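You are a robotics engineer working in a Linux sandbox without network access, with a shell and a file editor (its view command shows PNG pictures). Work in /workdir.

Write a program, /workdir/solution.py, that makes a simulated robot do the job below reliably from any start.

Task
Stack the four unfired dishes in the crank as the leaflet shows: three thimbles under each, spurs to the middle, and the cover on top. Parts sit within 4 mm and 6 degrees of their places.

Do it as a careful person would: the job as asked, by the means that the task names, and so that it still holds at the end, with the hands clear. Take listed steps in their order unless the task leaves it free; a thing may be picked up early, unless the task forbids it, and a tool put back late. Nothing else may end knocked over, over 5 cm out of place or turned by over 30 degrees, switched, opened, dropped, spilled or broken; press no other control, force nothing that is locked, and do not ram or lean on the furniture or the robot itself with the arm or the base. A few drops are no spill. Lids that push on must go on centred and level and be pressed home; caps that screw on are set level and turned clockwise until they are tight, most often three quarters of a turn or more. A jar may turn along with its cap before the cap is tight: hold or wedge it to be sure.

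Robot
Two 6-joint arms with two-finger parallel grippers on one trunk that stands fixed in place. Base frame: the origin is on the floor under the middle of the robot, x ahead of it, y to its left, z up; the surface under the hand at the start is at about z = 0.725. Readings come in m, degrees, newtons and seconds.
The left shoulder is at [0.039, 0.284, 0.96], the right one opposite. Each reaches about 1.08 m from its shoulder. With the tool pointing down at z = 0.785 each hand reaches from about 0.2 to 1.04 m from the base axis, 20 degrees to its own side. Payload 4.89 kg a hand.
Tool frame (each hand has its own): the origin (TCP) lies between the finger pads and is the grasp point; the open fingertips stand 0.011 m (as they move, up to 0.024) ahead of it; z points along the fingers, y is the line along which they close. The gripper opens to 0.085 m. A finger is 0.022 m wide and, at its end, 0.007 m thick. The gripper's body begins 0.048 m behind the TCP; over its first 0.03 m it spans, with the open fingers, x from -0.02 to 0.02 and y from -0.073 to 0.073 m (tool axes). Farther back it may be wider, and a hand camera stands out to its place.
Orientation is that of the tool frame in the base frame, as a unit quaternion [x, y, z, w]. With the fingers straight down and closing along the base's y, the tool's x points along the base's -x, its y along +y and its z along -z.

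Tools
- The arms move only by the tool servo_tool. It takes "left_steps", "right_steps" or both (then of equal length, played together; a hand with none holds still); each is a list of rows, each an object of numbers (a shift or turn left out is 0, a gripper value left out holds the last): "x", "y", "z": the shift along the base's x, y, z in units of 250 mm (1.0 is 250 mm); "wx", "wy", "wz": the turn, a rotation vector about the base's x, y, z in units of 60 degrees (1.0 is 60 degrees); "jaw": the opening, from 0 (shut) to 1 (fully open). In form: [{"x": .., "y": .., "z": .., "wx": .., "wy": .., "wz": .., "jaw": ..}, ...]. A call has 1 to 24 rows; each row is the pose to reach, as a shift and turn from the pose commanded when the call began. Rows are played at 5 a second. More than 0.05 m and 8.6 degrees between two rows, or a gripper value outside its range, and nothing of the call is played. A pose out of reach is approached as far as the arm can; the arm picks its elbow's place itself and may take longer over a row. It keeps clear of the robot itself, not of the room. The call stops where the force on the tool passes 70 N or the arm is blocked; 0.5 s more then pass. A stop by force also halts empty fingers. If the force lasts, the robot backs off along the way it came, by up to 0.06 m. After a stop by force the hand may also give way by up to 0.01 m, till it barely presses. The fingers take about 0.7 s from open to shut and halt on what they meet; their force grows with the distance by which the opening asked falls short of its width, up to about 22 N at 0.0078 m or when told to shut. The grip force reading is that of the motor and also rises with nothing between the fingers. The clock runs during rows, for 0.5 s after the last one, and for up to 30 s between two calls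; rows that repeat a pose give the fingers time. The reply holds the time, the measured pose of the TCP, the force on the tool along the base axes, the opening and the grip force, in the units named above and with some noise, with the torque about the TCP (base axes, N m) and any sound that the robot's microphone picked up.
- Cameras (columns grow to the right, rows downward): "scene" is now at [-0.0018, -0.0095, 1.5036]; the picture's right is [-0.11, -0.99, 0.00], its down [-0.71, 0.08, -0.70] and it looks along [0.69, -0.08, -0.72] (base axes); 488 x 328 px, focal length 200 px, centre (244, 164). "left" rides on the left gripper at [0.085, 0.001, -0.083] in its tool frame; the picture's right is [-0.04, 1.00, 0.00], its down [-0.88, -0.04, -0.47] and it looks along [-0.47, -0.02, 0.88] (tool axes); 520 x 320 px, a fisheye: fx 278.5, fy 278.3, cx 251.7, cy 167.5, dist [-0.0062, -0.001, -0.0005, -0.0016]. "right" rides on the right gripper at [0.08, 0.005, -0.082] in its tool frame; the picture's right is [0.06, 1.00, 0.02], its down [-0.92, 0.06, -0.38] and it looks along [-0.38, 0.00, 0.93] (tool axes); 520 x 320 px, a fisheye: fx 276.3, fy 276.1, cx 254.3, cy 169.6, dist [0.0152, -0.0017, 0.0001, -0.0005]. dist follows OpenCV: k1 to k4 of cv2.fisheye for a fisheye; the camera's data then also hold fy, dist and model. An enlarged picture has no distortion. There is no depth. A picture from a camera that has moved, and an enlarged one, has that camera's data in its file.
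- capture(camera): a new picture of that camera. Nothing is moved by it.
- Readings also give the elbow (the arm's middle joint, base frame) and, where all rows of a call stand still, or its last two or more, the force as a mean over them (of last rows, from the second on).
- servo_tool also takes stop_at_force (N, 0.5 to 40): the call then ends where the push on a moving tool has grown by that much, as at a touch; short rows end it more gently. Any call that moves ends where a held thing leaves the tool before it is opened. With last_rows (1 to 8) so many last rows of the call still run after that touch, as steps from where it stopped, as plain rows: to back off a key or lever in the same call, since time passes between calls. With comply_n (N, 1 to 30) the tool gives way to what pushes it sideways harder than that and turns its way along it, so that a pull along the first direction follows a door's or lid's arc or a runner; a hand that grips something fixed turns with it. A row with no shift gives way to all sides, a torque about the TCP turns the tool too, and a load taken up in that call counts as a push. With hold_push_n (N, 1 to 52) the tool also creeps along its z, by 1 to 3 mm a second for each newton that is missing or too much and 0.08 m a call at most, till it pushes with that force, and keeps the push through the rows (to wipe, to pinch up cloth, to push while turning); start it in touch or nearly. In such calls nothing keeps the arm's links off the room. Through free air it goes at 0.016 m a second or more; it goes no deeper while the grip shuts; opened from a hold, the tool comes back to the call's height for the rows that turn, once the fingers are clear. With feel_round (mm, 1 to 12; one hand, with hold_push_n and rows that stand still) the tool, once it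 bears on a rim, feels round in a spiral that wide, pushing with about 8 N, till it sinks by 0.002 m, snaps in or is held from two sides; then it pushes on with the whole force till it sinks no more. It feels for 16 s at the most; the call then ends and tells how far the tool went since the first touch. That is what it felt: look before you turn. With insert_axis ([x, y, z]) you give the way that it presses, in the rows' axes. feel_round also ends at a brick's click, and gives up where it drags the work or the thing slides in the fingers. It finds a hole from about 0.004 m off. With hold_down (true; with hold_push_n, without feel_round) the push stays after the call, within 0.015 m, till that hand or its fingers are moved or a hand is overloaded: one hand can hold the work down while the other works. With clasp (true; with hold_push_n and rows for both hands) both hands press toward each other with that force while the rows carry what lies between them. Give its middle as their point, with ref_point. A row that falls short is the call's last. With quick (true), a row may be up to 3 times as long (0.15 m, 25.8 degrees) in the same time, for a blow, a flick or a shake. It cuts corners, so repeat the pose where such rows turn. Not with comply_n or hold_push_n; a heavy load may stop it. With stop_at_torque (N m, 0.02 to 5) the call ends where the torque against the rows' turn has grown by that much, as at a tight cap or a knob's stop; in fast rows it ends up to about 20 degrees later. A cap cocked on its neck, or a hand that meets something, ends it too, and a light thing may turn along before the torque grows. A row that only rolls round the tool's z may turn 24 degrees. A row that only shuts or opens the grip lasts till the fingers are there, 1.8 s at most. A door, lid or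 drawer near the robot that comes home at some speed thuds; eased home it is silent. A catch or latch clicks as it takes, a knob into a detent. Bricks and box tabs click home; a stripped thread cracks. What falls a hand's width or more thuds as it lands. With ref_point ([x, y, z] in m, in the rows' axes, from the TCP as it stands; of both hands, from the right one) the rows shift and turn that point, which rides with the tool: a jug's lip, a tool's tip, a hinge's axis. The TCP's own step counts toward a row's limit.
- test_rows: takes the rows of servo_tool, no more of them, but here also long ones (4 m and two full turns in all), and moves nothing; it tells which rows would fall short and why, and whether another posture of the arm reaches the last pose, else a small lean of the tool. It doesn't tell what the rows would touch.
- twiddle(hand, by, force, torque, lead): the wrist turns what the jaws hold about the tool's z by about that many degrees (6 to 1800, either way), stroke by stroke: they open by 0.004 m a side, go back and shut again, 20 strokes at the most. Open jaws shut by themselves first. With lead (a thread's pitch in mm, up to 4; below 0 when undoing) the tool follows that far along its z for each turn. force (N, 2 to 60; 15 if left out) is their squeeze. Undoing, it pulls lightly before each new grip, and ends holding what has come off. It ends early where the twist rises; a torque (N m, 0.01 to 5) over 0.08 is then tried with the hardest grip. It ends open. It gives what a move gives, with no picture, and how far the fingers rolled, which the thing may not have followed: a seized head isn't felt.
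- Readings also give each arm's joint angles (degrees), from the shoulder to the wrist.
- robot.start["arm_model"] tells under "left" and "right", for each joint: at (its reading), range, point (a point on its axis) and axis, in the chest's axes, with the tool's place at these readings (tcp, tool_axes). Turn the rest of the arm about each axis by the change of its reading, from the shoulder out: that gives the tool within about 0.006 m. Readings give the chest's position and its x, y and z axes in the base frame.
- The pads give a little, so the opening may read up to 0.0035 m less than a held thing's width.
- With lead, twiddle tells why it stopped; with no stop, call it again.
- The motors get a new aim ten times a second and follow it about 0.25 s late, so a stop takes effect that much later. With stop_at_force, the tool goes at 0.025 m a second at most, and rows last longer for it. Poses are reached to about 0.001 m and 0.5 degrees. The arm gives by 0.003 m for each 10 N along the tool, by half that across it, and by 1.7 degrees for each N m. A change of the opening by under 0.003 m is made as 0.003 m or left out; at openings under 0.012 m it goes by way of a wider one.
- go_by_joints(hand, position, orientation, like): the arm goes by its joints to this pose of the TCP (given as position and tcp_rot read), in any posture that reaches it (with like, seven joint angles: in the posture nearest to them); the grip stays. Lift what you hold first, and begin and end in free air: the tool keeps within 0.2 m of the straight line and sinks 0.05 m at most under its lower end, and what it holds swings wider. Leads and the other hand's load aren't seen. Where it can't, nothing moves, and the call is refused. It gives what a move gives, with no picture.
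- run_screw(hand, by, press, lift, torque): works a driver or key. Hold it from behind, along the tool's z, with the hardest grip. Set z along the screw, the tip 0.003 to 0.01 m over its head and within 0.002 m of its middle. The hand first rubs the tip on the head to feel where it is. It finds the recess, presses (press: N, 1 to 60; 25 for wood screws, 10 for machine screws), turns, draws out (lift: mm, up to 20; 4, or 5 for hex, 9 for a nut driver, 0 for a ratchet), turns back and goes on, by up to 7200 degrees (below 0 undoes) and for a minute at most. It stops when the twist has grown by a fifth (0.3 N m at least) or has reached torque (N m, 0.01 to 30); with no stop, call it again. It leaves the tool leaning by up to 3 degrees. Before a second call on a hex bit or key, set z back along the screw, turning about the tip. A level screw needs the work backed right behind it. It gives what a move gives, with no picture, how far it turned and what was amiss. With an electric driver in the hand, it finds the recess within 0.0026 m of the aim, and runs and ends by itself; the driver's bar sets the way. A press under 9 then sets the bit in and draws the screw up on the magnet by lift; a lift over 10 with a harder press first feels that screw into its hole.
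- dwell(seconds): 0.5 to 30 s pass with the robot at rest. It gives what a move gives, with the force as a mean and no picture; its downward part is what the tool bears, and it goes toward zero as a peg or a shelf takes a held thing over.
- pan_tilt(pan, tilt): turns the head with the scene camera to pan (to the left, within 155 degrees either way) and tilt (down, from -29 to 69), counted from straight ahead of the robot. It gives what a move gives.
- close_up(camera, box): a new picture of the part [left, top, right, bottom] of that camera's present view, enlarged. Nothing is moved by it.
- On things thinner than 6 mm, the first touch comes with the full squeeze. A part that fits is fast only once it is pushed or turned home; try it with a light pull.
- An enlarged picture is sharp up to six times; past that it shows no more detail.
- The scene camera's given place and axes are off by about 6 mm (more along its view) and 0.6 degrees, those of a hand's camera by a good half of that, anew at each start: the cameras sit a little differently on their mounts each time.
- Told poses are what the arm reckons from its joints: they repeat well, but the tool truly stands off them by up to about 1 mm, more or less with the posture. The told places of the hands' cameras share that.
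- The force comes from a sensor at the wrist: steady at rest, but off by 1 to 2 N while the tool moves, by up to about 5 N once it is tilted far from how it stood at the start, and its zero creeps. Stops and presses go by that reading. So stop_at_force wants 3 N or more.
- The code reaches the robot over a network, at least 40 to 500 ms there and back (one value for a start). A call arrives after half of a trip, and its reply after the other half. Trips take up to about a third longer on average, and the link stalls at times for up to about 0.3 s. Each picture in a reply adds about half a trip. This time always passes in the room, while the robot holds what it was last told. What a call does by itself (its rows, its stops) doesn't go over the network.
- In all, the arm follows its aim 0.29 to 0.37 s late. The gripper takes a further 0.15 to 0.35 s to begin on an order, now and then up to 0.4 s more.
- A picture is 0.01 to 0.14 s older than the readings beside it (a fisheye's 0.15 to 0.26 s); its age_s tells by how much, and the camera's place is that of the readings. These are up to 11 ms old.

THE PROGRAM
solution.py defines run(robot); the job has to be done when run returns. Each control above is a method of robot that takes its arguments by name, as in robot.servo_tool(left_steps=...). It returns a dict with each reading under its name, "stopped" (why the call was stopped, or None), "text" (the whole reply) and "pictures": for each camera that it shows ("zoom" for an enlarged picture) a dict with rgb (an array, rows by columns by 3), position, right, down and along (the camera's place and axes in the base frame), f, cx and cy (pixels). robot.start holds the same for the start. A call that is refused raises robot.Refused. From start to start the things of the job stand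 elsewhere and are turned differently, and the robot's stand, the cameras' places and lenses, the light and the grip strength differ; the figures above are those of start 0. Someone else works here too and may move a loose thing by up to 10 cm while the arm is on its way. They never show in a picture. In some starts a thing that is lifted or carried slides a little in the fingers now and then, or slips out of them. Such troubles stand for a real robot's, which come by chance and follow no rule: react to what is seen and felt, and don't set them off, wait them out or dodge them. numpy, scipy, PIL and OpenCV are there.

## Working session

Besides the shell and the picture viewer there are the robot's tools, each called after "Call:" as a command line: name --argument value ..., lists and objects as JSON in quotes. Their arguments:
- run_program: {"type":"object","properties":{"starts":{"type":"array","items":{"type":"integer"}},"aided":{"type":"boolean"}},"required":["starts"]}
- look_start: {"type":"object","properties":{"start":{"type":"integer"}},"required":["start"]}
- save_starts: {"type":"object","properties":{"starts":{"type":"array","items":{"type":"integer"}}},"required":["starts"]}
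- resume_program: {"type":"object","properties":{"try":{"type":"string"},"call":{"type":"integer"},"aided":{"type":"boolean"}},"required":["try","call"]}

Start 0 reads:
time_s: 0.0
left_position: [0.5552, 0.2082, 0.9791]
left_tcp_rot: [0.0, 1.0, -0.001, 0.0]
left_force: [0.0, 0.0, 0.0]
left_moment: [0.0, 0.0, 0.0]
left_gripper_width: 0.0853
left_gripper_force: 0.1
left_joint angles: [8.7, 8.5, 0.0, 105.4, 114.0, 89.9, 8.8]
left_elbow: [0.1212, 0.403, 1.38]
right_position: [0.66, -0.3303, 1.0329]
right_tcp_rot: [0.0, 1.0, 0.0, 0.0]
right_force: [0.0, 0.0, 0.0]
right_moment: [0.0, 0.0, 0.0]
right_gripper_width: 0.0853
right_gripper_force: 0.1
right_joint angles: [-4.2, 15.2, 0.0, 88.9, 104.1, 90.0, -4.2]
right_elbow: [0.171, -0.4211, 1.37]
chest position: [0.0001, -0.0, 0.9601]
chest axes: [[1.0, -0.0002, 0.0], [0.0002, 1.0, 0.0], [0.0, 0.0, 1.0]]
head pan, tilt: [-6.5, 45.9]
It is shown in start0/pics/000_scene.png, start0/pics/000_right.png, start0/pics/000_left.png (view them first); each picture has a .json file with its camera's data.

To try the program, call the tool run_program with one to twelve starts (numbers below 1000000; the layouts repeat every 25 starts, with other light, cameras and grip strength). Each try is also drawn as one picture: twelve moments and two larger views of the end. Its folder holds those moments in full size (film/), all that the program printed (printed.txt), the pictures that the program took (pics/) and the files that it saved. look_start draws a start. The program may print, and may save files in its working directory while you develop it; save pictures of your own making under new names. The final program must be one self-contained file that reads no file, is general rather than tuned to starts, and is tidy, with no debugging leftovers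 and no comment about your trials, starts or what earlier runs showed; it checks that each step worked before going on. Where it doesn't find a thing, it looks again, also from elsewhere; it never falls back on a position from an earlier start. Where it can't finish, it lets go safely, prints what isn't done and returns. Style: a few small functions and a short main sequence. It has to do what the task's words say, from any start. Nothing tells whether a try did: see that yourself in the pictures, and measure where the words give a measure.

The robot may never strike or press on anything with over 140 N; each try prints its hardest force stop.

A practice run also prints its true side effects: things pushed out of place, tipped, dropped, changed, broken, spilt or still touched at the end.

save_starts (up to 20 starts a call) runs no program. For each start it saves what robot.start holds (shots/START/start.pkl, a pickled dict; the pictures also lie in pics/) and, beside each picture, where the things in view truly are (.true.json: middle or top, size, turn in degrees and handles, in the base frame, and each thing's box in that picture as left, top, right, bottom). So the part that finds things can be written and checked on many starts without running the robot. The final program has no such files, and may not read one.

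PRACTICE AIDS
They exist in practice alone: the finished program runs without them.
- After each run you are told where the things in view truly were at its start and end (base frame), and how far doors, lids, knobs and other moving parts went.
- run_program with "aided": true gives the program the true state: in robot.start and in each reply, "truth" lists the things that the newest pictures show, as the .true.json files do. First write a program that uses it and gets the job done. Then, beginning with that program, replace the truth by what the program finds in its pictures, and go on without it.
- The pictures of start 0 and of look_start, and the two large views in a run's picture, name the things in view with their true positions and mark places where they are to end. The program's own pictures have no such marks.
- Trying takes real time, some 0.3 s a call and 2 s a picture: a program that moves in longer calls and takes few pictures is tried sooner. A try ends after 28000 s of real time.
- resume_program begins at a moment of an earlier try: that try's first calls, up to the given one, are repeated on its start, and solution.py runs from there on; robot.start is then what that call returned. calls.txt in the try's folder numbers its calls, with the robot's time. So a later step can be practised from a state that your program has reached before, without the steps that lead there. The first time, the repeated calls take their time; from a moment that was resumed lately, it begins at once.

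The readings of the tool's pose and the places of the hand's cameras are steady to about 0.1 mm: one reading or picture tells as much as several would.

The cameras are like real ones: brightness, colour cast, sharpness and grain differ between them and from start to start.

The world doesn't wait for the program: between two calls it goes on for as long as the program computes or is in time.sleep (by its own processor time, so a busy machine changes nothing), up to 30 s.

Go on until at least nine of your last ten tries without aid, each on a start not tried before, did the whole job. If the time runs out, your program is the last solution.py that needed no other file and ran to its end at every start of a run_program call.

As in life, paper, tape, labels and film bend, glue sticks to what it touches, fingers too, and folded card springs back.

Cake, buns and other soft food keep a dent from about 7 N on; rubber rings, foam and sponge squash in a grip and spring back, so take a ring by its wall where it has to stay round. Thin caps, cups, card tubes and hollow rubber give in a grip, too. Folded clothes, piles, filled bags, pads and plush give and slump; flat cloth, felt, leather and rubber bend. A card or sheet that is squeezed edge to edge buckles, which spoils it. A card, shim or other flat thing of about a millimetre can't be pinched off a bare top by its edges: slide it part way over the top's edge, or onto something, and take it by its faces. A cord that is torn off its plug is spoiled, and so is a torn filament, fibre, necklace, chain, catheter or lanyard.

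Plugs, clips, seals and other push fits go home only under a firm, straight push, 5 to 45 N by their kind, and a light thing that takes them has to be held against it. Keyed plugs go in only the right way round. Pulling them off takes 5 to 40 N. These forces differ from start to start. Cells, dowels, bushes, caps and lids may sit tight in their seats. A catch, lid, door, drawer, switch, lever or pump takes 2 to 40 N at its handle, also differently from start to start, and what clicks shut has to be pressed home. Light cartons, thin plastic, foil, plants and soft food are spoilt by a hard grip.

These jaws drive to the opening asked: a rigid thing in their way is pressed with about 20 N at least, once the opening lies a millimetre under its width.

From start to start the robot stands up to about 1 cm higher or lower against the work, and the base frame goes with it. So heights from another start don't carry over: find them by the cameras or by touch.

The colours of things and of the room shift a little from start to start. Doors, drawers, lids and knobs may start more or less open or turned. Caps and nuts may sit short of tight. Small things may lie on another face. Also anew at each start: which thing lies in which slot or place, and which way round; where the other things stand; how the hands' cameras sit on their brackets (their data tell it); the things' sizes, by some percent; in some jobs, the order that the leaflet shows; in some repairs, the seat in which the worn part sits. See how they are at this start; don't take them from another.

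```bash
cd /workdir; ls -laR . | head -50; cat start0/pics/*.json; nproc; python3 -c "import cv2, scipy, numpy; print(cv2.__version__, scipy.__version__, numpy.__version__)"
```

```text
.:
total 16
drwxr-xr-x  4 agent agent 4096 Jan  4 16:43 .
drwxr-xr-x 22 root  root  4096 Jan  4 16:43 ..
drwxr-xr-x  2 agent agent 4096 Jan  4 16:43 pics
drwxr-xr-x  3 agent agent 4096 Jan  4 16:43 start0

./pics:
total 8
drwxr-xr-x 2 agent agent 4096 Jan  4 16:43 .
drwxr-xr-x 4 agent agent 4096 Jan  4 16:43 ..

./start0:
total 12
drwxr-xr-x 3 agent agent 4096 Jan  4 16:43 .
drwxr-xr-x 4 agent agent 4096 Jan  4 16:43 ..
drwxr-xr-x 2 agent agent 4096 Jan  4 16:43 pics

./start0/pics:
total 784
drwxr-xr-x 2 agent agent   4096 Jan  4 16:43 .
drwxr-xr-x 3 agent agent   4096 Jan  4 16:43 ..
-rw-r--r-- 1 agent agent    276 Jan  1  1970 000_left.json
-rw-r--r-- 1 agent agent 220064 Jan  1  1970 000_left.png
-rw-r--r-- 1 agent agent    274 Jan  1  1970 000_right.json
-rw-r--r-- 1 agent agent 243821 Jan  1  1970 000_right.png
-rw-r--r-- 1 agent agent    201 Jan  1  1970 000_scene.json
-rw-r--r-- 1 agent agent 315115 Jan  1  1970 000_scene.png
{"position": [0.4703, 0.21, 1.0628], "right": [0.0436, 0.9991, -0.0068], "down": [0.8805, -0.0352, 0.4727], "along": [0.4721, -0.0266, -0.8812], "f": 278.5, "cx": 251.7, "cy": 167.5, "fy": 278.3, "dist": [-0.0062, -0.001, -0.0005, -0.0016], "model": "fisheye", "age_s": 0.216}{"position": [0.579, -0.3261, 1.1139], "right": [-0.0577, 0.9981, -0.0209], "down": [0.925, 0.0613, 0.375], "along": [0.3756, 0.0024, -0.9268], "f": 276.3, "cx": 254.3, "cy": 169.6, "fy": 276.1, "dist": [0.0152, -0.0017, 0.0001, -0.0005], "model": "fisheye", "age_s": 0.193}{"position": [-0.0018, -0.0095, 1.5036], "right": [-0.1127, -0.9936, 0.0], "down": [-0.7131, 0.0809, -0.6964], "along":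 [0.6919, -0.0785, -0.7177], "f": 199.7, "cx": 244.0, "cy": 164.0, "age_s": 0.042}2
4.12.0 1.16.1 2.3.5
```

View /workdir/start0/pics/000_scene.png

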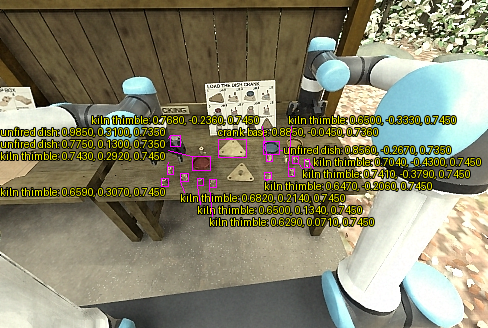

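View /workdir/start0/pics/000_right.png

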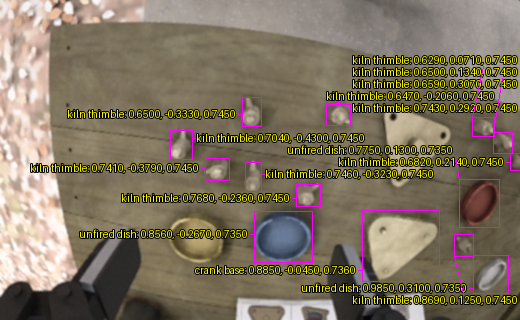

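View /workdir/start0/pics/000_left.png

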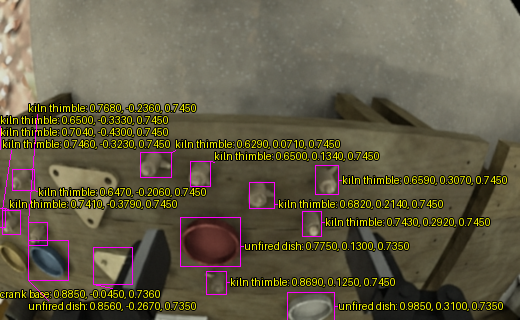

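Call:
save_starts --starts '[0,1,2,3,4,5,6,7,8,9,10,11,12]'

```text
shots/0: start.pkl, pics/000_scene.true.json, pics/000_right.true.json, pics/000_left.true.json
shots/1: start.pkl, pics/000_scene.true.json, pics/000_right.true.json, pics/000_left.true.json
shots/2: start.pkl, pics/000_scene.true.json, pics/000_right.true.json, pics/000_left.true.json
shots/3: start.pkl, pics/000_scene.true.json, pics/000_right.true.json, pics/000_left.true.json
shots/4: start.pkl, pics/000_scene.true.json, pics/000_right.true.json, pics/000_left.true.json
shots/5: start.pkl, pics/000_scene.true.json, pics/000_right.true.json, pics/000_left.true.json
shots/6: start.pkl, pics/000_scene.true.json, pics/000_right.true.json, pics/000_left.true.json
shots/7: start.pkl, pics/000_scene.true.json, pics/000_right.true.json, pics/000_left.true.json
shots/8: start.pkl, pics/000_scene.true.json, pics/000_right.true.json, pics/000_left.true.json
shots/9: start.pkl, pics/000_scene.true.json, pics/000_right.true.json, pics/000_left.true.json
shots/10: start.pkl, pics/000_scene.true.json, pics/000_right.true.json, pics/000_left.true.json
shots/11: start.pkl, pics/000_scene.true.json, pics/000_right.true.json, pics/000_left.true.json
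shots/12: start.pkl, pics/000_scene.true.json, pics/000_right.true.json, pics/000_left.true.json
```

Call:
look_start --start 0

```text
time_s: 0.0
left_position: [0.5552, 0.2082, 0.9791]
left_tcp_rot: [0.0, 1.0, -0.001, 0.0]
left_force: [0.0, 0.0, 0.0]
left_moment: [0.0, 0.0, 0.0]
left_gripper_width: 0.0853
left_gripper_force: 0.1
left_joint angles: [8.7, 8.5, 0.0, 105.4, 114.0, 89.9, 8.8]
left_elbow: [0.1212, 0.403, 1.38]
right_position: [0.66, -0.3303, 1.0329]
right_tcp_rot: [0.0, 1.0, 0.0, 0.0]
right_force: [0.0, 0.0, 0.0]
right_moment: [0.0, 0.0, 0.0]
right_gripper_width: 0.0853
right_gripper_force: 0.1
right_joint angles: [-4.2, 15.2, 0.0, 88.9, 104.1, 90.0, -4.2]
right_elbow: [0.171, -0.4211, 1.37]
chest position: [0.0001, -0.0, 0.9601]
chest axes: [[1.0, -0.0002, 0.0], [0.0002, 1.0, 0.0], [0.0, 0.0, 1.0]]
head pan, tilt: [-6.5, 45.9]
pictures: runs/002_start0/pics/000_scene.png, runs/002_start0/pics/000_right.png, runs/002_start0/pics/000_left.png
```

```bash
cd /workdir; ls -R shots/0 runs; cat shots/0/pics/000_scene.true.json; echo; cat shots/0/pics/000_right.true.json; python3 -c "
import pickle
d=pickle.load(open('shots/0/start.pkl','rb'))
for k,v in d.items():
    if k!='pictures': print(k, repr(v))
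for k,v in d['pictures'].items(): print(k,{a:(b if a!='rgb' else b.shape) for a,b in v.items()})
"
```

```text
runs:
002_start0

runs/002_start0:
pics

runs/002_start0/pics:
000_left.json
000_left.png
000_right.json
000_right.png
000_scene.json
000_scene.png

shots/0:
pics
start.pkl

shots/0/pics:
000_left.json
000_left.png
000_left.true.json
000_right.json
000_right.png
000_right.true.json
000_scene.json
000_scene.png
000_scene.true.json
{"time_s": 0.0, "things": [{"name": "crank base", "centre": [0.885, -0.045, 0.736], "size": [0.157, 0.143, 0.022], "yaw": -98.0, "tilt": 0, "foot_top_z": [0.725, 0.747], "box": [218, 139, 246, 157]}, {"name": "kiln thimble", "centre": [0.743, 0.292, 0.745], "size": [0.037, 0.024, 0.039], "yaw": 29.0, "tilt": 0, "foot_top_z": [0.725, 0.764], "box": [167, 166, 173, 174]}, {"name": "kiln thimble", "centre": [0.647, -0.206, 0.745], "size": [0.037, 0.024, 0.039], "yaw": 61.0, "tilt": 0, "foot_top_z": [0.725, 0.764], "box": [264, 172, 271, 179]}, {"name": "kiln thimble", "centre": [0.659, 0.307, 0.745], "size": [0.037, 0.024, 0.039], "yaw": 138.0, "tilt": 0, "foot_top_z": [0.725, 0.764], "box": [161, 178, 168, 186]}, {"name": "unfired dish", "centre": [0.856, -0.267, 0.735], "size": [0.094, 0.093, 0.02], "yaw": 152.0, "tilt": 0, "foot_top_z": [0.725, 0.745], "box": [263, 141, 279, 154]}, {"name": "kiln thimble", "centre": [0.741, -0.379, 0.745], "size": [0.037, 0.024, 0.039], "yaw": -63.0, "tilt": 0, "foot_top_z": [0.725, 0.764], "box": [292, 156, 298, 163]}, {"name": "kiln thimble", "centre": [0.682, 0.214, 0.745], "size": [0.037, 0.024, 0.039], "yaw": 69.0, "tilt": 0, "foot_top_z": [0.725, 0.764], "box": [180, 173, 188, 181]}, {"name": "kiln thimble", "centre": [0.746, -0.323, 0.745], "size": [0.037, 0.024, 0.039], "yaw": -176.0, "tilt": 0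, "foot_top_z": [0.725, 0.764]}, {"name": "unfired dish", "centre": [0.775, 0.13, 0.735], "size": [0.094, 0.093, 0.02], "yaw": -131.0, "tilt": 0, "foot_top_z": [0.725, 0.745], "box": [192, 156, 210, 170]}, {"name": "kiln thimble", "centre": [0.65, 0.134, 0.745], "size": [0.037, 0.024, 0.039], "yaw": 22.0, "tilt": 0, "foot_top_z": [0.725, 0.764], "box": [197, 178, 203, 185]}, {"name": "kiln thimble", "centre": [0.704, -0.43, 0.745], "size": [0.037, 0.024, 0.039], "yaw": 176.0, "tilt": 0, "foot_top_z": [0.725, 0.764], "box": [304, 159, 309, 167]}, {"name": "kiln thimble", "centre": [0.629, 0.071, 0.745], "size": [0.037, 0.024, 0.039], "yaw": 67.0, "tilt": 0, "foot_top_z": [0.725, 0.764], "box": [209, 179, 216, 187]}, {"name": "unfired dish", "centre": [0.985, 0.31, 0.735], "size": [0.094, 0.093, 0.02], "yaw": 25.0, "tilt": 0, "foot_top_z": [0.725, 0.745], "box": [170, 135, 180, 146]}, {"name": "kiln thimble", "centre": [0.65, -0.333, 0.745], "size": [0.037, 0.024, 0.039], "yaw": -163.0, "tilt": 0, "foot_top_z": [0.725, 0.764], "box": [288, 168, 294, 176]}, {"name": "kiln thimble", "centre": [0.869, 0.125, 0.745], "size": [0.037, 0.024, 0.039], "yaw": -120.0, "tilt": 0, "foot_top_z": [0.725, 0.764]}, {"name": "kiln thimble", "centre": [0.768, -0.236, 0.745], "size": [0.037, 0.024, 0.039], "yaw": 126.0, "tilt": 0, "foot_top_z": [0.725, 0.764], "box": [266, 154, 272, 161]}]}
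{"time_s": 0.0, "things": [{"name": "crank base", "centre": [0.885, -0.045, 0.736], "size": [0.157, 0.143, 0.022], "yaw": -98.0, "tilt": 0, "foot_top_z": [0.725, 0.747], "box": [362, 210, 439, 281]}, {"name": "kiln thimble", "centre": [0.743, 0.292, 0.745], "size": [0.037, 0.024, 0.039], "yaw": 29.0, "tilt": 0, "foot_top_z": [0.725, 0.764], "box": [521, 181, 537, 198]}, {"name": "kiln thimble", "centre": [0.647, -0.206, 0.745], "size": [0.037, 0.024, 0.039], "yaw": 61.0, "tilt": 0, "foot_top_z": [0.725, 0.764], "box": [326, 104, 350, 125]}, {"name": "kiln thimble", "centre": [0.659, 0.307, 0.745], "size": [0.037, 0.024, 0.039], "yaw": 138.0, "tilt": 0, "foot_top_z": [0.725, 0.764], "box": [534, 149, 551, 166]}, {"name": "unfired dish", "centre": [0.856, -0.267, 0.735], "size": [0.094, 0.093, 0.02], "yaw": 152.0, "tilt": 0, "foot_top_z": [0.725, 0.745], "box": [254, 211, 312, 262]}, {"name": "kiln thimble", "centre": [0.741, -0.379, 0.745], "size": [0.037, 0.024, 0.039], "yaw": -63.0, "tilt": 0, "foot_top_z": [0.725, 0.764], "box": [205, 158, 229, 180]}, {"name": "kiln thimble", "centre": [0.682, 0.214, 0.745], "size": [0.037, 0.024, 0.039], "yaw": 69.0, "tilt": 0, "foot_top_z": [0.725, 0.764], "box": [510, 153, 527, 170]}, {"name": "kiln thimble", "centre": [0.746, -0.323, 0.745], "size": [0.037, 0.024, 0.039], "yaw": -176.0, "tilt": 0, "foot_top_z": [0.725, 0.764], "box": [245, 162, 261, 191]}, {"name": "unfired dish", "centre": [0.775, 0.13, 0.735], "size": [0.094, 0.093, 0.02], "yaw": -131.0, "tilt": 0, "foot_top_z": [0.725, 0.745], "box": [459, 179, 499, 227]}, {"name": "kiln thimble", "centre": [0.65, 0.134, 0.745], "size": [0.037, 0.024, 0.039], "yaw": 22.0, "tilt": 0, "foot_top_z": [0.725, 0.764], "box": [493, 132, 512, 153]}, {"name": "kiln thimble", "centre": [0.704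, -0.43, 0.745], "size": [0.037, 0.024, 0.039], "yaw": 176.0, "tilt": 0, "foot_top_z": [0.725, 0.764], "box": [170, 130, 192, 159]}, {"name": "kiln thimble", "centre": [0.629, 0.071, 0.745], "size": [0.037, 0.024, 0.039], "yaw": 67.0, "tilt": 0, "foot_top_z": [0.725, 0.764], "box": [472, 117, 494, 136]}, {"name": "unfired dish", "centre": [0.985, 0.31, 0.735], "size": [0.094, 0.093, 0.02], "yaw": 25.0, "tilt": 0, "foot_top_z": [0.725, 0.745], "box": [473, 255, 508, 293]}, {"name": "kiln thimble", "centre": [0.65, -0.333, 0.745], "size": [0.037, 0.024, 0.039], "yaw": -163.0, "tilt": 0, "foot_top_z": [0.725, 0.764], "box": [242, 97, 261, 126]}, {"name": "kiln thimble", "centre": [0.869, 0.125, 0.745], "size": [0.037, 0.024, 0.039], "yaw": -120.0, "tilt": 0, "foot_top_z": [0.725, 0.764], "box": [454, 234, 473, 256]}, {"name": "kiln thimble", "centre": [0.768, -0.236, 0.745], "size": [0.037, 0.024, 0.039], "yaw": 126.0, "tilt": 0, "foot_top_z": [0.725, 0.764], "box": [296, 184, 320, 206]}]}stopped None
text 'time_s: 0.0\nleft_position: [0.5552, 0.2082, 0.9791]\nleft_tcp_rot: [0.0, 1.0, -0.001, 0.0]\nleft_force: [0.0, 0.0, 0.0]\nleft_moment: [0.0, 0.0, 0.0]\nleft_gripper_width: 0.0853\nleft_gripper_force: 0.1\nleft_joint angles: [8.7, 8.5, 0.0, 105.4, 114.0, 89.9, 8.8]\nleft_elbow: [0.1212, 0.403, 1.38]\nright_position: [0.66, -0.3303, 1.0329]\nright_tcp_rot: [0.0, 1.0, 0.0, 0.0]\nright_force: [0.0, 0.0, 0.0]\nright_moment: [0.0, 0.0, 0.0]\nright_gripper_width: 0.0853\nright_gripper_force: 0.1\nright_joint angles: [-4.2, 15.2, 0.0, 88.9, 104.1, 90.0, -4.2]\nright_elbow: [0.171, -0.4211, 1.37]\nchest position: [0.0001, -0.0, 0.9601]\nchest axes: [[1.0, -0.0002, 0.0], [0.0002, 1.0, 0.0], [0.0, 0.0, 1.0]]\nhead pan, tilt: [-6.5, 45.9]'
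time_s 0.0
left_position [0.5552, 0.2082, 0.9791]
left_tcp_rot [0.0, 1.0, -0.001, 0.0]
left_force [0.0, 0.0, 0.0]
left_moment [0.0, 0.0, 0.0]
left_gripper_width 0.0853
left_gripper_force 0.1
left_joint angles [8.7, 8.5, 0.0, 105.4, 114.0, 89.9, 8.8]
left_elbow [0.1212, 0.403, 1.38]
right_position [0.66, -0.3303, 1.0329]
right_tcp_rot [0.0, 1.0, 0.0, 0.0]
right_force [0.0, 0.0, 0.0]
right_moment [0.0, 0.0, 0.0]
right_gripper_width 0.0853
right_gripper_force 0.1
right_joint angles [-4.2, 15.2, 0.0, 88.9, 104.1, 90.0, -4.2]
right_elbow [0.171, -0.4211, 1.37]
chest position [0.0001, -0.0, 0.9601]
chest axes [[1.0, -0.0002, 0.0], [0.0002, 1.0, 0.0], [0.0, 0.0, 1.0]]
head pan, tilt [-6.5, 45.9]
arm_model {'left': {'at': [8.72, 8.53, 0.0, 105.42, 113.99, 89.93, 8.76], 'range': [[-170.0, 170.0], [-95.0, 112.0], [0.0, 0.0], [2.0, 164.0], [-66.0, 273.0], [-170.0, 170.0], [-175.0, 175.0]], 'point': [[0.06, 0.42, 0.0], [0.0391, 0.2836, 0.0], [0.0391, 0.2836, 0.0], [0.1213, 0.4035, 0.4203], [0.4754, 0.3492, 0.2611], [0.4561, 0.2237, 0.2611], [0.555, 0.2084, 0.1612]], 'axis': [[0.0, 0.0, -1.0], [0.1516, 0.9884, 0.0], [0.0, 0.0, 0.0], [0.1516, 0.9884, 0.0], [-0.1516, -0.9884, 0.0], [0.9884, -0.1516, 0.0005], [-0.0003, 0.0012, 1.0]], 'slides': [False, False, False, False, False, False, False], 'tcp': [0.555, 0.2082, 0.0191], 'tool_axes': [[-1.0, -0.0007, -0.0003], [-0.0007, 1.0, -0.0012], [0.0003, -0.0012, -1.0]]}, 'right': {'at': [-4.23, 15.17, 0.0, 88.88, 104.07, 89.99, -4.22], 'range': [[-170.0, 170.0], [-95.0, 112.0], [0.0, 0.0], [2.0, 164.0], [-66.0, 273.0], [-170.0, 170.0], [-175.0, 175.0]], 'point': [[0.06, -0.42, 0.0], [0.0702, -0.2824, 0.0], [0.0702, -0.2824, 0.0], [0.1715, -0.4212, 0.4102], [0.5507, -0.4493, 0.315], [0.5601, -0.3226, 0.315], [0.6598, -0.33, 0.215]], 'axis': [[0.0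, 0.0, 1.0], [0.0738, 0.9973, 0.0], [0.0, 0.0, 0.0], [0.0738, 0.9973, 0.0], [-0.0738, -0.9973, 0.0], [-0.9973, 0.0738, -0.0004], [0.0004, 0.0002, -1.0]], 'slides': [False, False, False, False, False, False, False], 'tcp': [0.6599, -0.33, 0.073], 'tool_axes': [[-1.0, 0.0002, -0.0004], [0.0002, 1.0, 0.0002], [0.0004, 0.0002, -1.0]]}}
scene {'position': array([-0.0018, -0.0095,  1.5036]), 'right': array([-0.1127, -0.9936,  0.    ]), 'down': array([-0.7131,  0.0809, -0.6964]), 'along': array([ 0.6919, -0.0785, -0.7177]), 'f': 199.7, 'cx': 244.0, 'cy': 164.0, 'age_s': 0.042, 'rgb': (328, 488, 3)}
right {'position': array([ 0.579 , -0.3261,  1.1139]), 'right': array([-0.0577,  0.9981, -0.0209]), 'down': array([0.925 , 0.0613, 0.375 ]), 'along': array([ 0.3756,  0.0024, -0.9268]), 'f': 276.3, 'cx': 254.3, 'cy': 169.6, 'fy': 276.1, 'dist': array([ 0.0152, -0.0017,  0.0001, -0.0005]), 'model': 'fisheye', 'age_s': 0.193, 'rgb': (320, 520, 3)}
left {'position': array([0.4703, 0.21  , 1.0628]), 'right': array([ 0.0436,  0.9991, -0.0068]), 'down': array([ 0.8805, -0.0352,  0.4727]), 'along': array([ 0.4721, -0.0266, -0.8812]), 'f': 278.5, 'cx': 251.7, 'cy': 167.5, 'fy': 278.3, 'dist': array([-0.0062, -0.001 , -0.0005, -0.0016]), 'model': 'fisheye', 'age_s': 0.216, 'rgb': (320, 520, 3)}
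```

```bash
cd /workdir; cat > solution.py <<'EOF'
import numpy as np
def run(robot):
    print(robot.start.get('truth'))
    r=robot.close_up(camera='scene', box=[200,76,282,136])
    print(r['text'])
    r=robot.close_up(camera='scene', box=[205,130,285,190])
    r=robot.close_up(camera='scene', box=[150,120,320,200])
    r=robot.close_up(camera='left', box=[130,130,230,200])
    print(r['text'])
    print({k:(v if k!='rgb' else v.shape) for k,v in r['pictures']['zoom'].items()})
    r=robot.close_up(camera='left', box=[30,150,150,300])
    r=robot.close_up(camera='left', box=[170,200,260,300])
    r=robot.close_up(camera='right', box=[350,200,450,290])
    r=robot.close_up(camera='right', box=[200,140,280,200])
    r=robot.close_up(camera='right', box=[0,0,520,320])
    print({k:(v if k!='rgb' else v.shape) for k,v in r['pictures']['zoom'].items()})
    print(r.get('truth'))
    r=robot.servo_tool(left_steps=[dict(x=0.1)])
    print(r['text'], r['pictures'].keys())
EOF
```

```text
(no output)
```

Call:
run_program --starts '[0]' --aided true

```text
start 0: the program ran to its end; ended at 7 s after 10 calls; force stops 0; side effects: none; picture: runs/003_start0/film.png
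truly, at the start (base frame, m): crank base middle [0.885, -0.045, 0.736], turned -98.0 degrees; kiln thimble middle [0.743, 0.292, 0.745], turned 29.0 degrees; kiln thimble middle [0.647, -0.206, 0.745], turned 61.0 degrees; kiln thimble middle [0.659, 0.307, 0.745], turned 138.0 degrees; unfired dish middle [0.856, -0.267, 0.735], turned 152.0 degrees; kiln thimble middle [0.741, -0.379, 0.745], turned -63.0 degrees; kiln thimble middle [0.682, 0.214, 0.745], turned 69.0 degrees; kiln thimble middle [0.746, -0.323, 0.745], turned -176.0 degrees; unfired dish middle [0.775, 0.13, 0.735], turned -131.0 degrees; kiln thimble middle [0.65, 0.134, 0.745], turned 22.0 degrees; kiln thimble middle [0.704, -0.43, 0.745], turned 176.0 degrees; kiln thimble middle [0.629, 0.071, 0.745], turned 67.0 degrees; unfired dish middle [0.985, 0.31, 0.735], turned 25.0 degrees; kiln thimble middle [0.65, -0.333, 0.745], turned -163.0 degrees; kiln thimble middle [0.869, 0.125, 0.745], turned -120.0 degrees; kiln thimble middle [0.768, -0.236, 0.745], turned 126.0 degrees
truly, at the end (base frame, m): crank base middle [0.885, -0.045, 0.736], turned -98.0 degrees; kiln thimble middle [0.743, 0.292, 0.745], turned 29.0 degrees; kiln thimble middle [0.647, -0.206, 0.745], turned 61.0 degrees; kiln thimble middle [0.659, 0.307, 0.745], turned 138.0 degrees; unfired dish middle [0.856, -0.267, 0.735], turned 152.0 degrees; kiln thimble middle [0.741, -0.379, 0.745], turned -63.0 degrees; kiln thimble middle [0.682, 0.214, 0.745], turned 69.0 degrees; kiln thimble middle [0.746, -0.323, 0.745], turned -176.0 degrees; unfired dish middle [0.775, 0.13, 0.735], turned -131.0 degrees; kiln thimble middle [0.65, 0.134, 0.745], turned 22.0 degrees; kiln thimble middle [0.704, -0.43, 0.745],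 turned 176.0 degrees; kiln thimble middle [0.629, 0.071, 0.745], turned 67.0 degrees; unfired dish middle [0.985, 0.31, 0.735], turned 25.0 degrees; kiln thimble middle [0.65, -0.333, 0.745], turned -163.0 degrees; kiln thimble middle [0.869, 0.125, 0.745], turned -120.0 degrees; kiln thimble middle [0.768, -0.236, 0.745], turned 126.0 degrees
, 0.735], 'size': [0.094, 0.093, 0.02], 'yaw': 152.0, 'tilt': 0, 'foot_top_z': [0.725, 0.745]}, {'name': 'kiln thimble', 'centre': [0.741, -0.379, 0.745], 'size': [0.037, 0.024, 0.039], 'yaw': -63.0, 'tilt': 0, 'foot_top_z': [0.725, 0.764]}, {'name': 'kiln thimble', 'centre': [0.682, 0.214, 0.745], 'size': [0.037, 0.024, 0.039], 'yaw': 69.0, 'tilt': 0, 'foot_top_z': [0.725, 0.764]}, {'name': 'kiln thimble', 'centre': [0.746, -0.323, 0.745], 'size': [0.037, 0.024, 0.039], 'yaw': -176.0, 'tilt': 0, 'foot_top_z': [0.725, 0.764]}, {'name': 'unfired dish', 'centre': [0.775, 0.13, 0.735], 'size': [0.094, 0.093, 0.02], 'yaw': -131.0, 'tilt': 0, 'foot_top_z': [0.725, 0.745]}, {'name': 'kiln thimble', 'centre': [0.65, 0.134, 0.745], 'size': [0.037, 0.024, 0.039], 'yaw': 22.0, 'tilt': 0, 'foot_top_z': [0.725, 0.764]}, {'name': 'kiln thimble', 'centre': [0.704, -0.43, 0.745], 'size': [0.037, 0.024, 0.039], 'yaw': 176.0, 'tilt': 0, 'foot_top_z': [0.725, 0.764]}, {'name': 'kiln thimble', 'centre': [0.629, 0.071, 0.745], 'size': [0.037, 0.024, 0.039], 'yaw': 67.0, 'tilt': 0, 'foot_top_z': [0.725, 0.764]}, {'name': 'unfired dish', 'centre': [0.985, 0.31, 0.735], 'size': [0.094, 0.093, 0.02], 'yaw': 25.0, 'tilt': 0, 'foot_top_z': [0.725, 0.745]}, {'name': 'kiln thimble', 'centre': [0.65, -0.333, 0.745], 'size': [0.037, 0.024, 0.039], 'yaw': -163.0, 'tilt': 0, 'foot_top_z': [0.725, 0.764]}, {'name': 'kiln thimble', 'centre': [0.869, 0.125, 0.745],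 'size': [0.037, 0.024, 0.039], 'yaw': -120.0, 'tilt': 0, 'foot_top_z': [0.725, 0.764]}, {'name': 'kiln thimble', 'centre': [0.768, -0.236, 0.745], 'size': [0.037, 0.024, 0.039], 'yaw': 126.0, 'tilt': 0, 'foot_top_z': [0.725, 0.764]}]
time_s: 6.7
left_position: [0.5798, 0.2082, 0.9789]
left_tcp_rot: [0.0, 1.0, -0.001, -0.001]
left_force: [-0.8, -0.2, -0.4]
left_moment: [-0.01, -0.11, 0.02]
left_gripper_width: 0.0853
left_gripper_force: 0.1
left_joint angles: [8.3, 11.6, 0.0, 101.8, 113.3, 89.9, 8.4]
left_elbow: [0.143, 0.4011, 1.376]
right_position: [0.6599, -0.3301, 1.0331]
right_tcp_rot: [0.0, 1.0, 0.0, 0.0]
right_force: [0.4, 0.2, 0.3]
right_moment: [-0.02, 0.06, 0.0]
right_gripper_width: 0.0853
right_gripper_force: 0.0
right_joint angles: [-4.2, 15.2, 0.0, 88.9, 104.1, 90.0, -4.2]
right_elbow: [0.171, -0.4211, 1.37]
left joints allow a turn about the tool's z of: [180.0, -160.0]
chest position: [0.0, -0.0, 0.9601]
chest axes: [[1.0, 0.0, 0.0001], [0.0, 1.0, 0.0], [-0.0001, 0.0, 1.0]]
head pan, tilt: [-6.5, 45.9] dict_keys([])
```

```bash
cd /workdir; ls -R runs/003_start0; cat runs/003_start0/calls.txt; cut -c1-700 runs/003_start0/printed.txt | head -30; python3 -c "
from PIL import Image; import glob
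for f in sorted(glob.glob('runs/003_start0/pics/*.png')): print(f, Image.open(f).size)"
```

```text
runs/003_start0:
calls.txt
film
film.png
pics
printed.txt
solution.py

runs/003_start0/film:
00_0s.png
01_0s.png
02_0s.png
03_5s.png
04_5s.png
05_5s.png
06_5s.png
07_5s.png
08_5s.png
09_7s.png
10_7s.png
11_7s.png

runs/003_start0/pics:
000_left.json
000_left.png
000_right.json
000_right.png
000_scene.json
000_scene.png
001_zoom.json
001_zoom.png
002_zoom.json
002_zoom.png
003_zoom.json
003_zoom.png
004_zoom.json
004_zoom.png
005_zoom.json
005_zoom.png
006_zoom.json
006_zoom.png
007_zoom.json
007_zoom.png
008_zoom.json
008_zoom.png
009_zoom.json
009_zoom.png
1 0.3 s close_up
2 0.9 s close_up
3 1.5 s close_up
4 2.1 s close_up
5 2.8 s close_up
6 3.4 s close_up
7 4.0 s close_up
8 4.7 s close_up
9 5.3 s close_up
10 6.7 s servo_tool
[{'name': 'crank base', 'centre': [0.885, -0.045, 0.736], 'size': [0.157, 0.143, 0.022], 'yaw': -98.0, 'tilt': 0, 'foot_top_z': [0.725, 0.747]}, {'name': 'kiln thimble', 'centre': [0.743, 0.292, 0.745], 'size': [0.037, 0.024, 0.039], 'yaw': 29.0, 'tilt': 0, 'foot_top_z': [0.725, 0.764]}, {'name': 'kiln thimble', 'centre': [0.647, -0.206, 0.745], 'size': [0.037, 0.024, 0.039], 'yaw': 61.0, 'tilt': 0, 'foot_top_z': [0.725, 0.764]}, {'name': 'kiln thimble', 'centre': [0.659, 0.307, 0.745], 'size': [0.037, 0.024, 0.039], 'yaw': 138.0, 'tilt': 0, 'foot_top_z': [0.725, 0.764]}, {'name': 'unfired dish', 'centre': [0.856, -0.267, 0.735], 'size': [0.094, 0.093, 0.02], 'yaw': 152.0, 'tilt': 0, 'foot_t
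5.47 times; it has an f, cx and cy of its own
4.75 times; it has an f, cx and cy of its own
{'position': array([0.4703, 0.21  , 1.0628]), 'right': array([ 0.0434,  0.9991, -0.0069]), 'down': array([ 0.8805, -0.035 ,  0.4727]), 'along': array([ 0.472 , -0.0266, -0.8812]), 'f': 1324.2, 'cx': 623.4, 'cy': 272.9, 'age_s': 0.196, 'rgb': (520, 520, 3)}
{'position': array([ 0.579 , -0.326 ,  1.1139]), 'right': array([-0.0579,  0.9981, -0.0209]), 'down': array([0.925 , 0.0615, 0.375 ]), 'along': array([ 0.3756,  0.0025, -0.9268]), 'f': 139.0, 'cx': 221.7, 'cy': 297.9, 'age_s': 0.18, 'rgb': (520, 520, 3)}
[{'name': 'crank base', 'centre': [0.885, -0.045, 0.736], 'size': [0.157, 0.143, 0.022], 'yaw': -98.0, 'tilt': 0, 'foot_top_z': [0.725, 0.747]}, {'name': 'kiln thimble', 'centre': [0.743, 0.292, 0.745], 'size': [0.037, 0.024, 0.039], 'yaw': 29.0, 'tilt': 0, 'foot_top_z': [0.725, 0.764]}, {'name': 'kiln thimble', 'centre': [0.647, -0.206, 0.745], 'size': [0.037, 0.024, 0.039], 'yaw': 61.0, 'tilt': 0, 'foot_top_z': [0.725, 0.764]}, {'name': 'kiln thimble', 'centre': [0.659, 0.307, 0.745], 'size': [0.037, 0.024, 0.039], 'yaw': 138.0, 'tilt': 0, 'foot_top_z': [0.725, 0.764]}, {'name': 'unfired dish', 'centre': [0.856, -0.267, 0.735], 'size': [0.094, 0.093, 0.02], 'yaw': 152.0, 'tilt': 0, 'foot_t
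time_s: 6.7
left_position: [0.5798, 0.2082, 0.9789]
left_tcp_rot: [0.0, 1.0, -0.001, -0.001]
left_force: [-0.8, -0.2, -0.4]
left_moment: [-0.01, -0.11, 0.02]
left_gripper_width: 0.0853
left_gripper_force: 0.1
left_joint angles: [8.3, 11.6, 0.0, 101.8, 113.3, 89.9, 8.4]
left_elbow: [0.143, 0.4011, 1.376]
right_position: [0.6599, -0.3301, 1.0331]
right_tcp_rot: [0.0, 1.0, 0.0, 0.0]
right_force: [0.4, 0.2, 0.3]
right_moment: [-0.02, 0.06, 0.0]
right_gripper_width: 0.0853
right_gripper_force: 0.0
right_joint angles: [-4.2, 15.2, 0.0, 88.9, 104.1, 90.0, -4.2]
right_elbow: [0.171, -0.4211, 1.37]
left joints allow a turn about the tool's z of: [180.0, -160.0]
chest position: [0.0, -0.0, 0.9601]
chest axes: [[1.0, 0.0, 0.0001], [0.0, 1.0, 0.0], [-0.0001, 0.0, 1.0]]
head pan, tilt: [-6.5, 45.9] dict_keys([])
runs/003_start0/pics/000_left.png (520, 320)
runs/003_start0/pics/000_right.png (520, 320)
runs/003_start0/pics/000_scene.png (488, 328)
runs/003_start0/pics/001_zoom.png (488, 328)
runs/003_start0/pics/002_zoom.png (488, 328)
runs/003_start0/pics/003_zoom.png (488, 328)
runs/003_start0/pics/004_zoom.png (520, 520)
runs/003_start0/pics/005_zoom.png (520, 520)
runs/003_start0/pics/006_zoom.png (520, 520)
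runs/003_start0/pics/007_zoom.png (520, 520)
runs/003_start0/pics/008_zoom.png (520, 520)
runs/003_start0/pics/009_zoom.png (520, 520)
```

View /workdir/runs/003_start0/film.png

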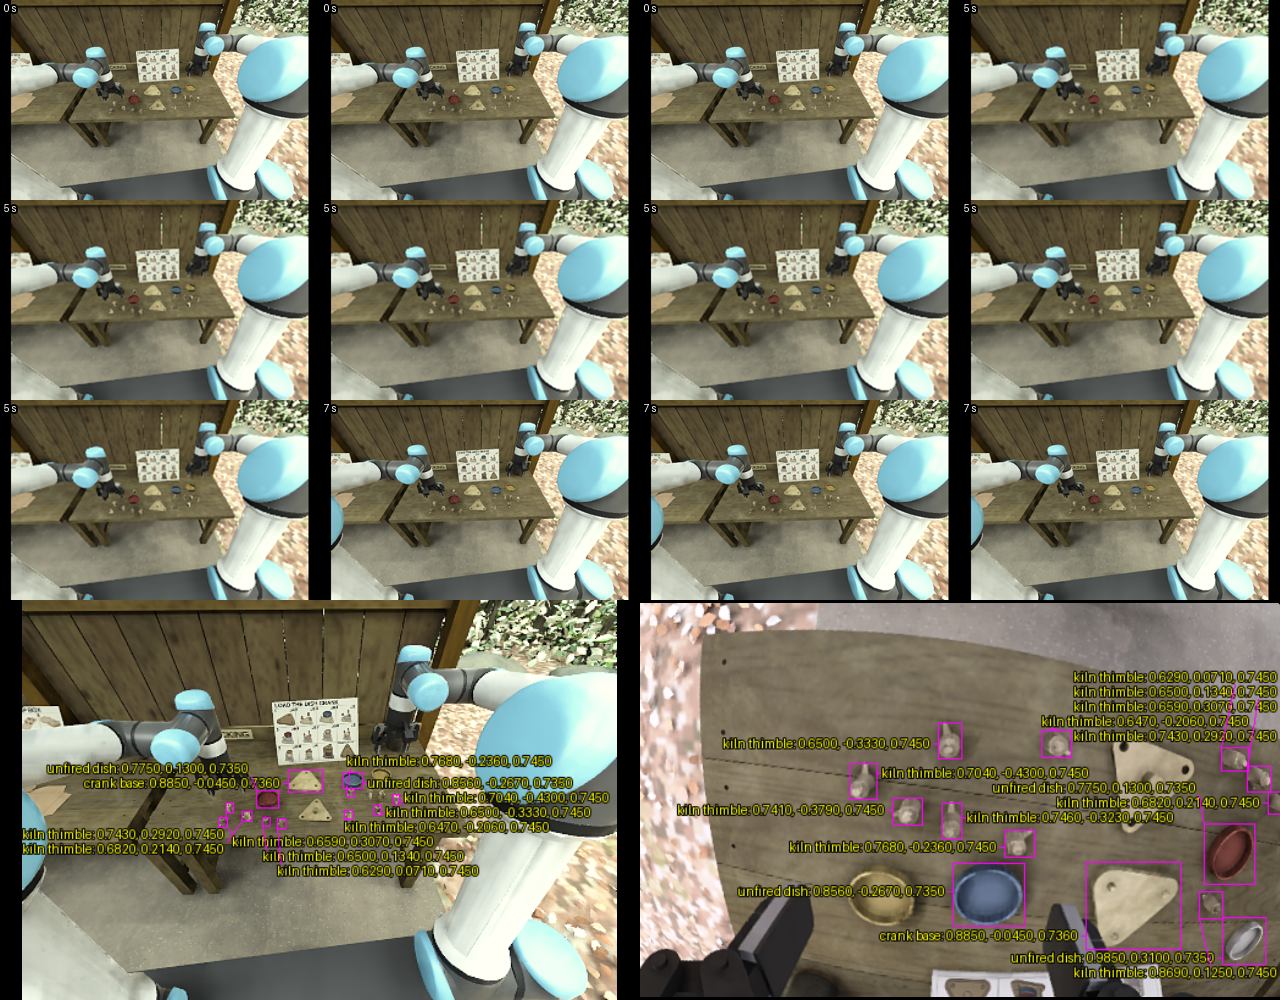

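```bash
cd /workdir; cat > mont.py <<'EOF'
import sys
from PIL import Image, ImageDraw
def mont(files,out,cols=3,scale=1.0):
    ims=[Image.open(f).convert('RGB') if isinstance(f,str) else Image.fromarray(f) for f in files]
    w=int(max(i.width for i in ims)*scale); h=int(max(i.height for i in ims)*scale)
    rows=(len(ims)+cols-1)//cols
    M=Image.new('RGB',(w*cols,h*rows))
    for k,i in enumerate(ims):
        i=i.resize((int(i.width*scale),int(i.height*scale)),Image.LANCZOS)
        if isinstance(files[k],str): ImageDraw.Draw(i).text((2,2),files[k].split('/')[-1],fill=(255,255,0))
        M.paste(i,((k%cols)*w,(k//cols)*h))
    M.save(out)
if __name__=='__main__':
    mont(sys.argv[4:],sys.argv[1],int(sys.argv[2]),float(sys.argv[3]))
EOF
mkdir -p v; python3 mont.py v/a.png 1 2.5 runs/003_start0/pics/001_zoom.png; python3 mont.py v/b.png 3 1 runs/003_start0/pics/00[245678]_zoom.png
```

```text
(no output)
```

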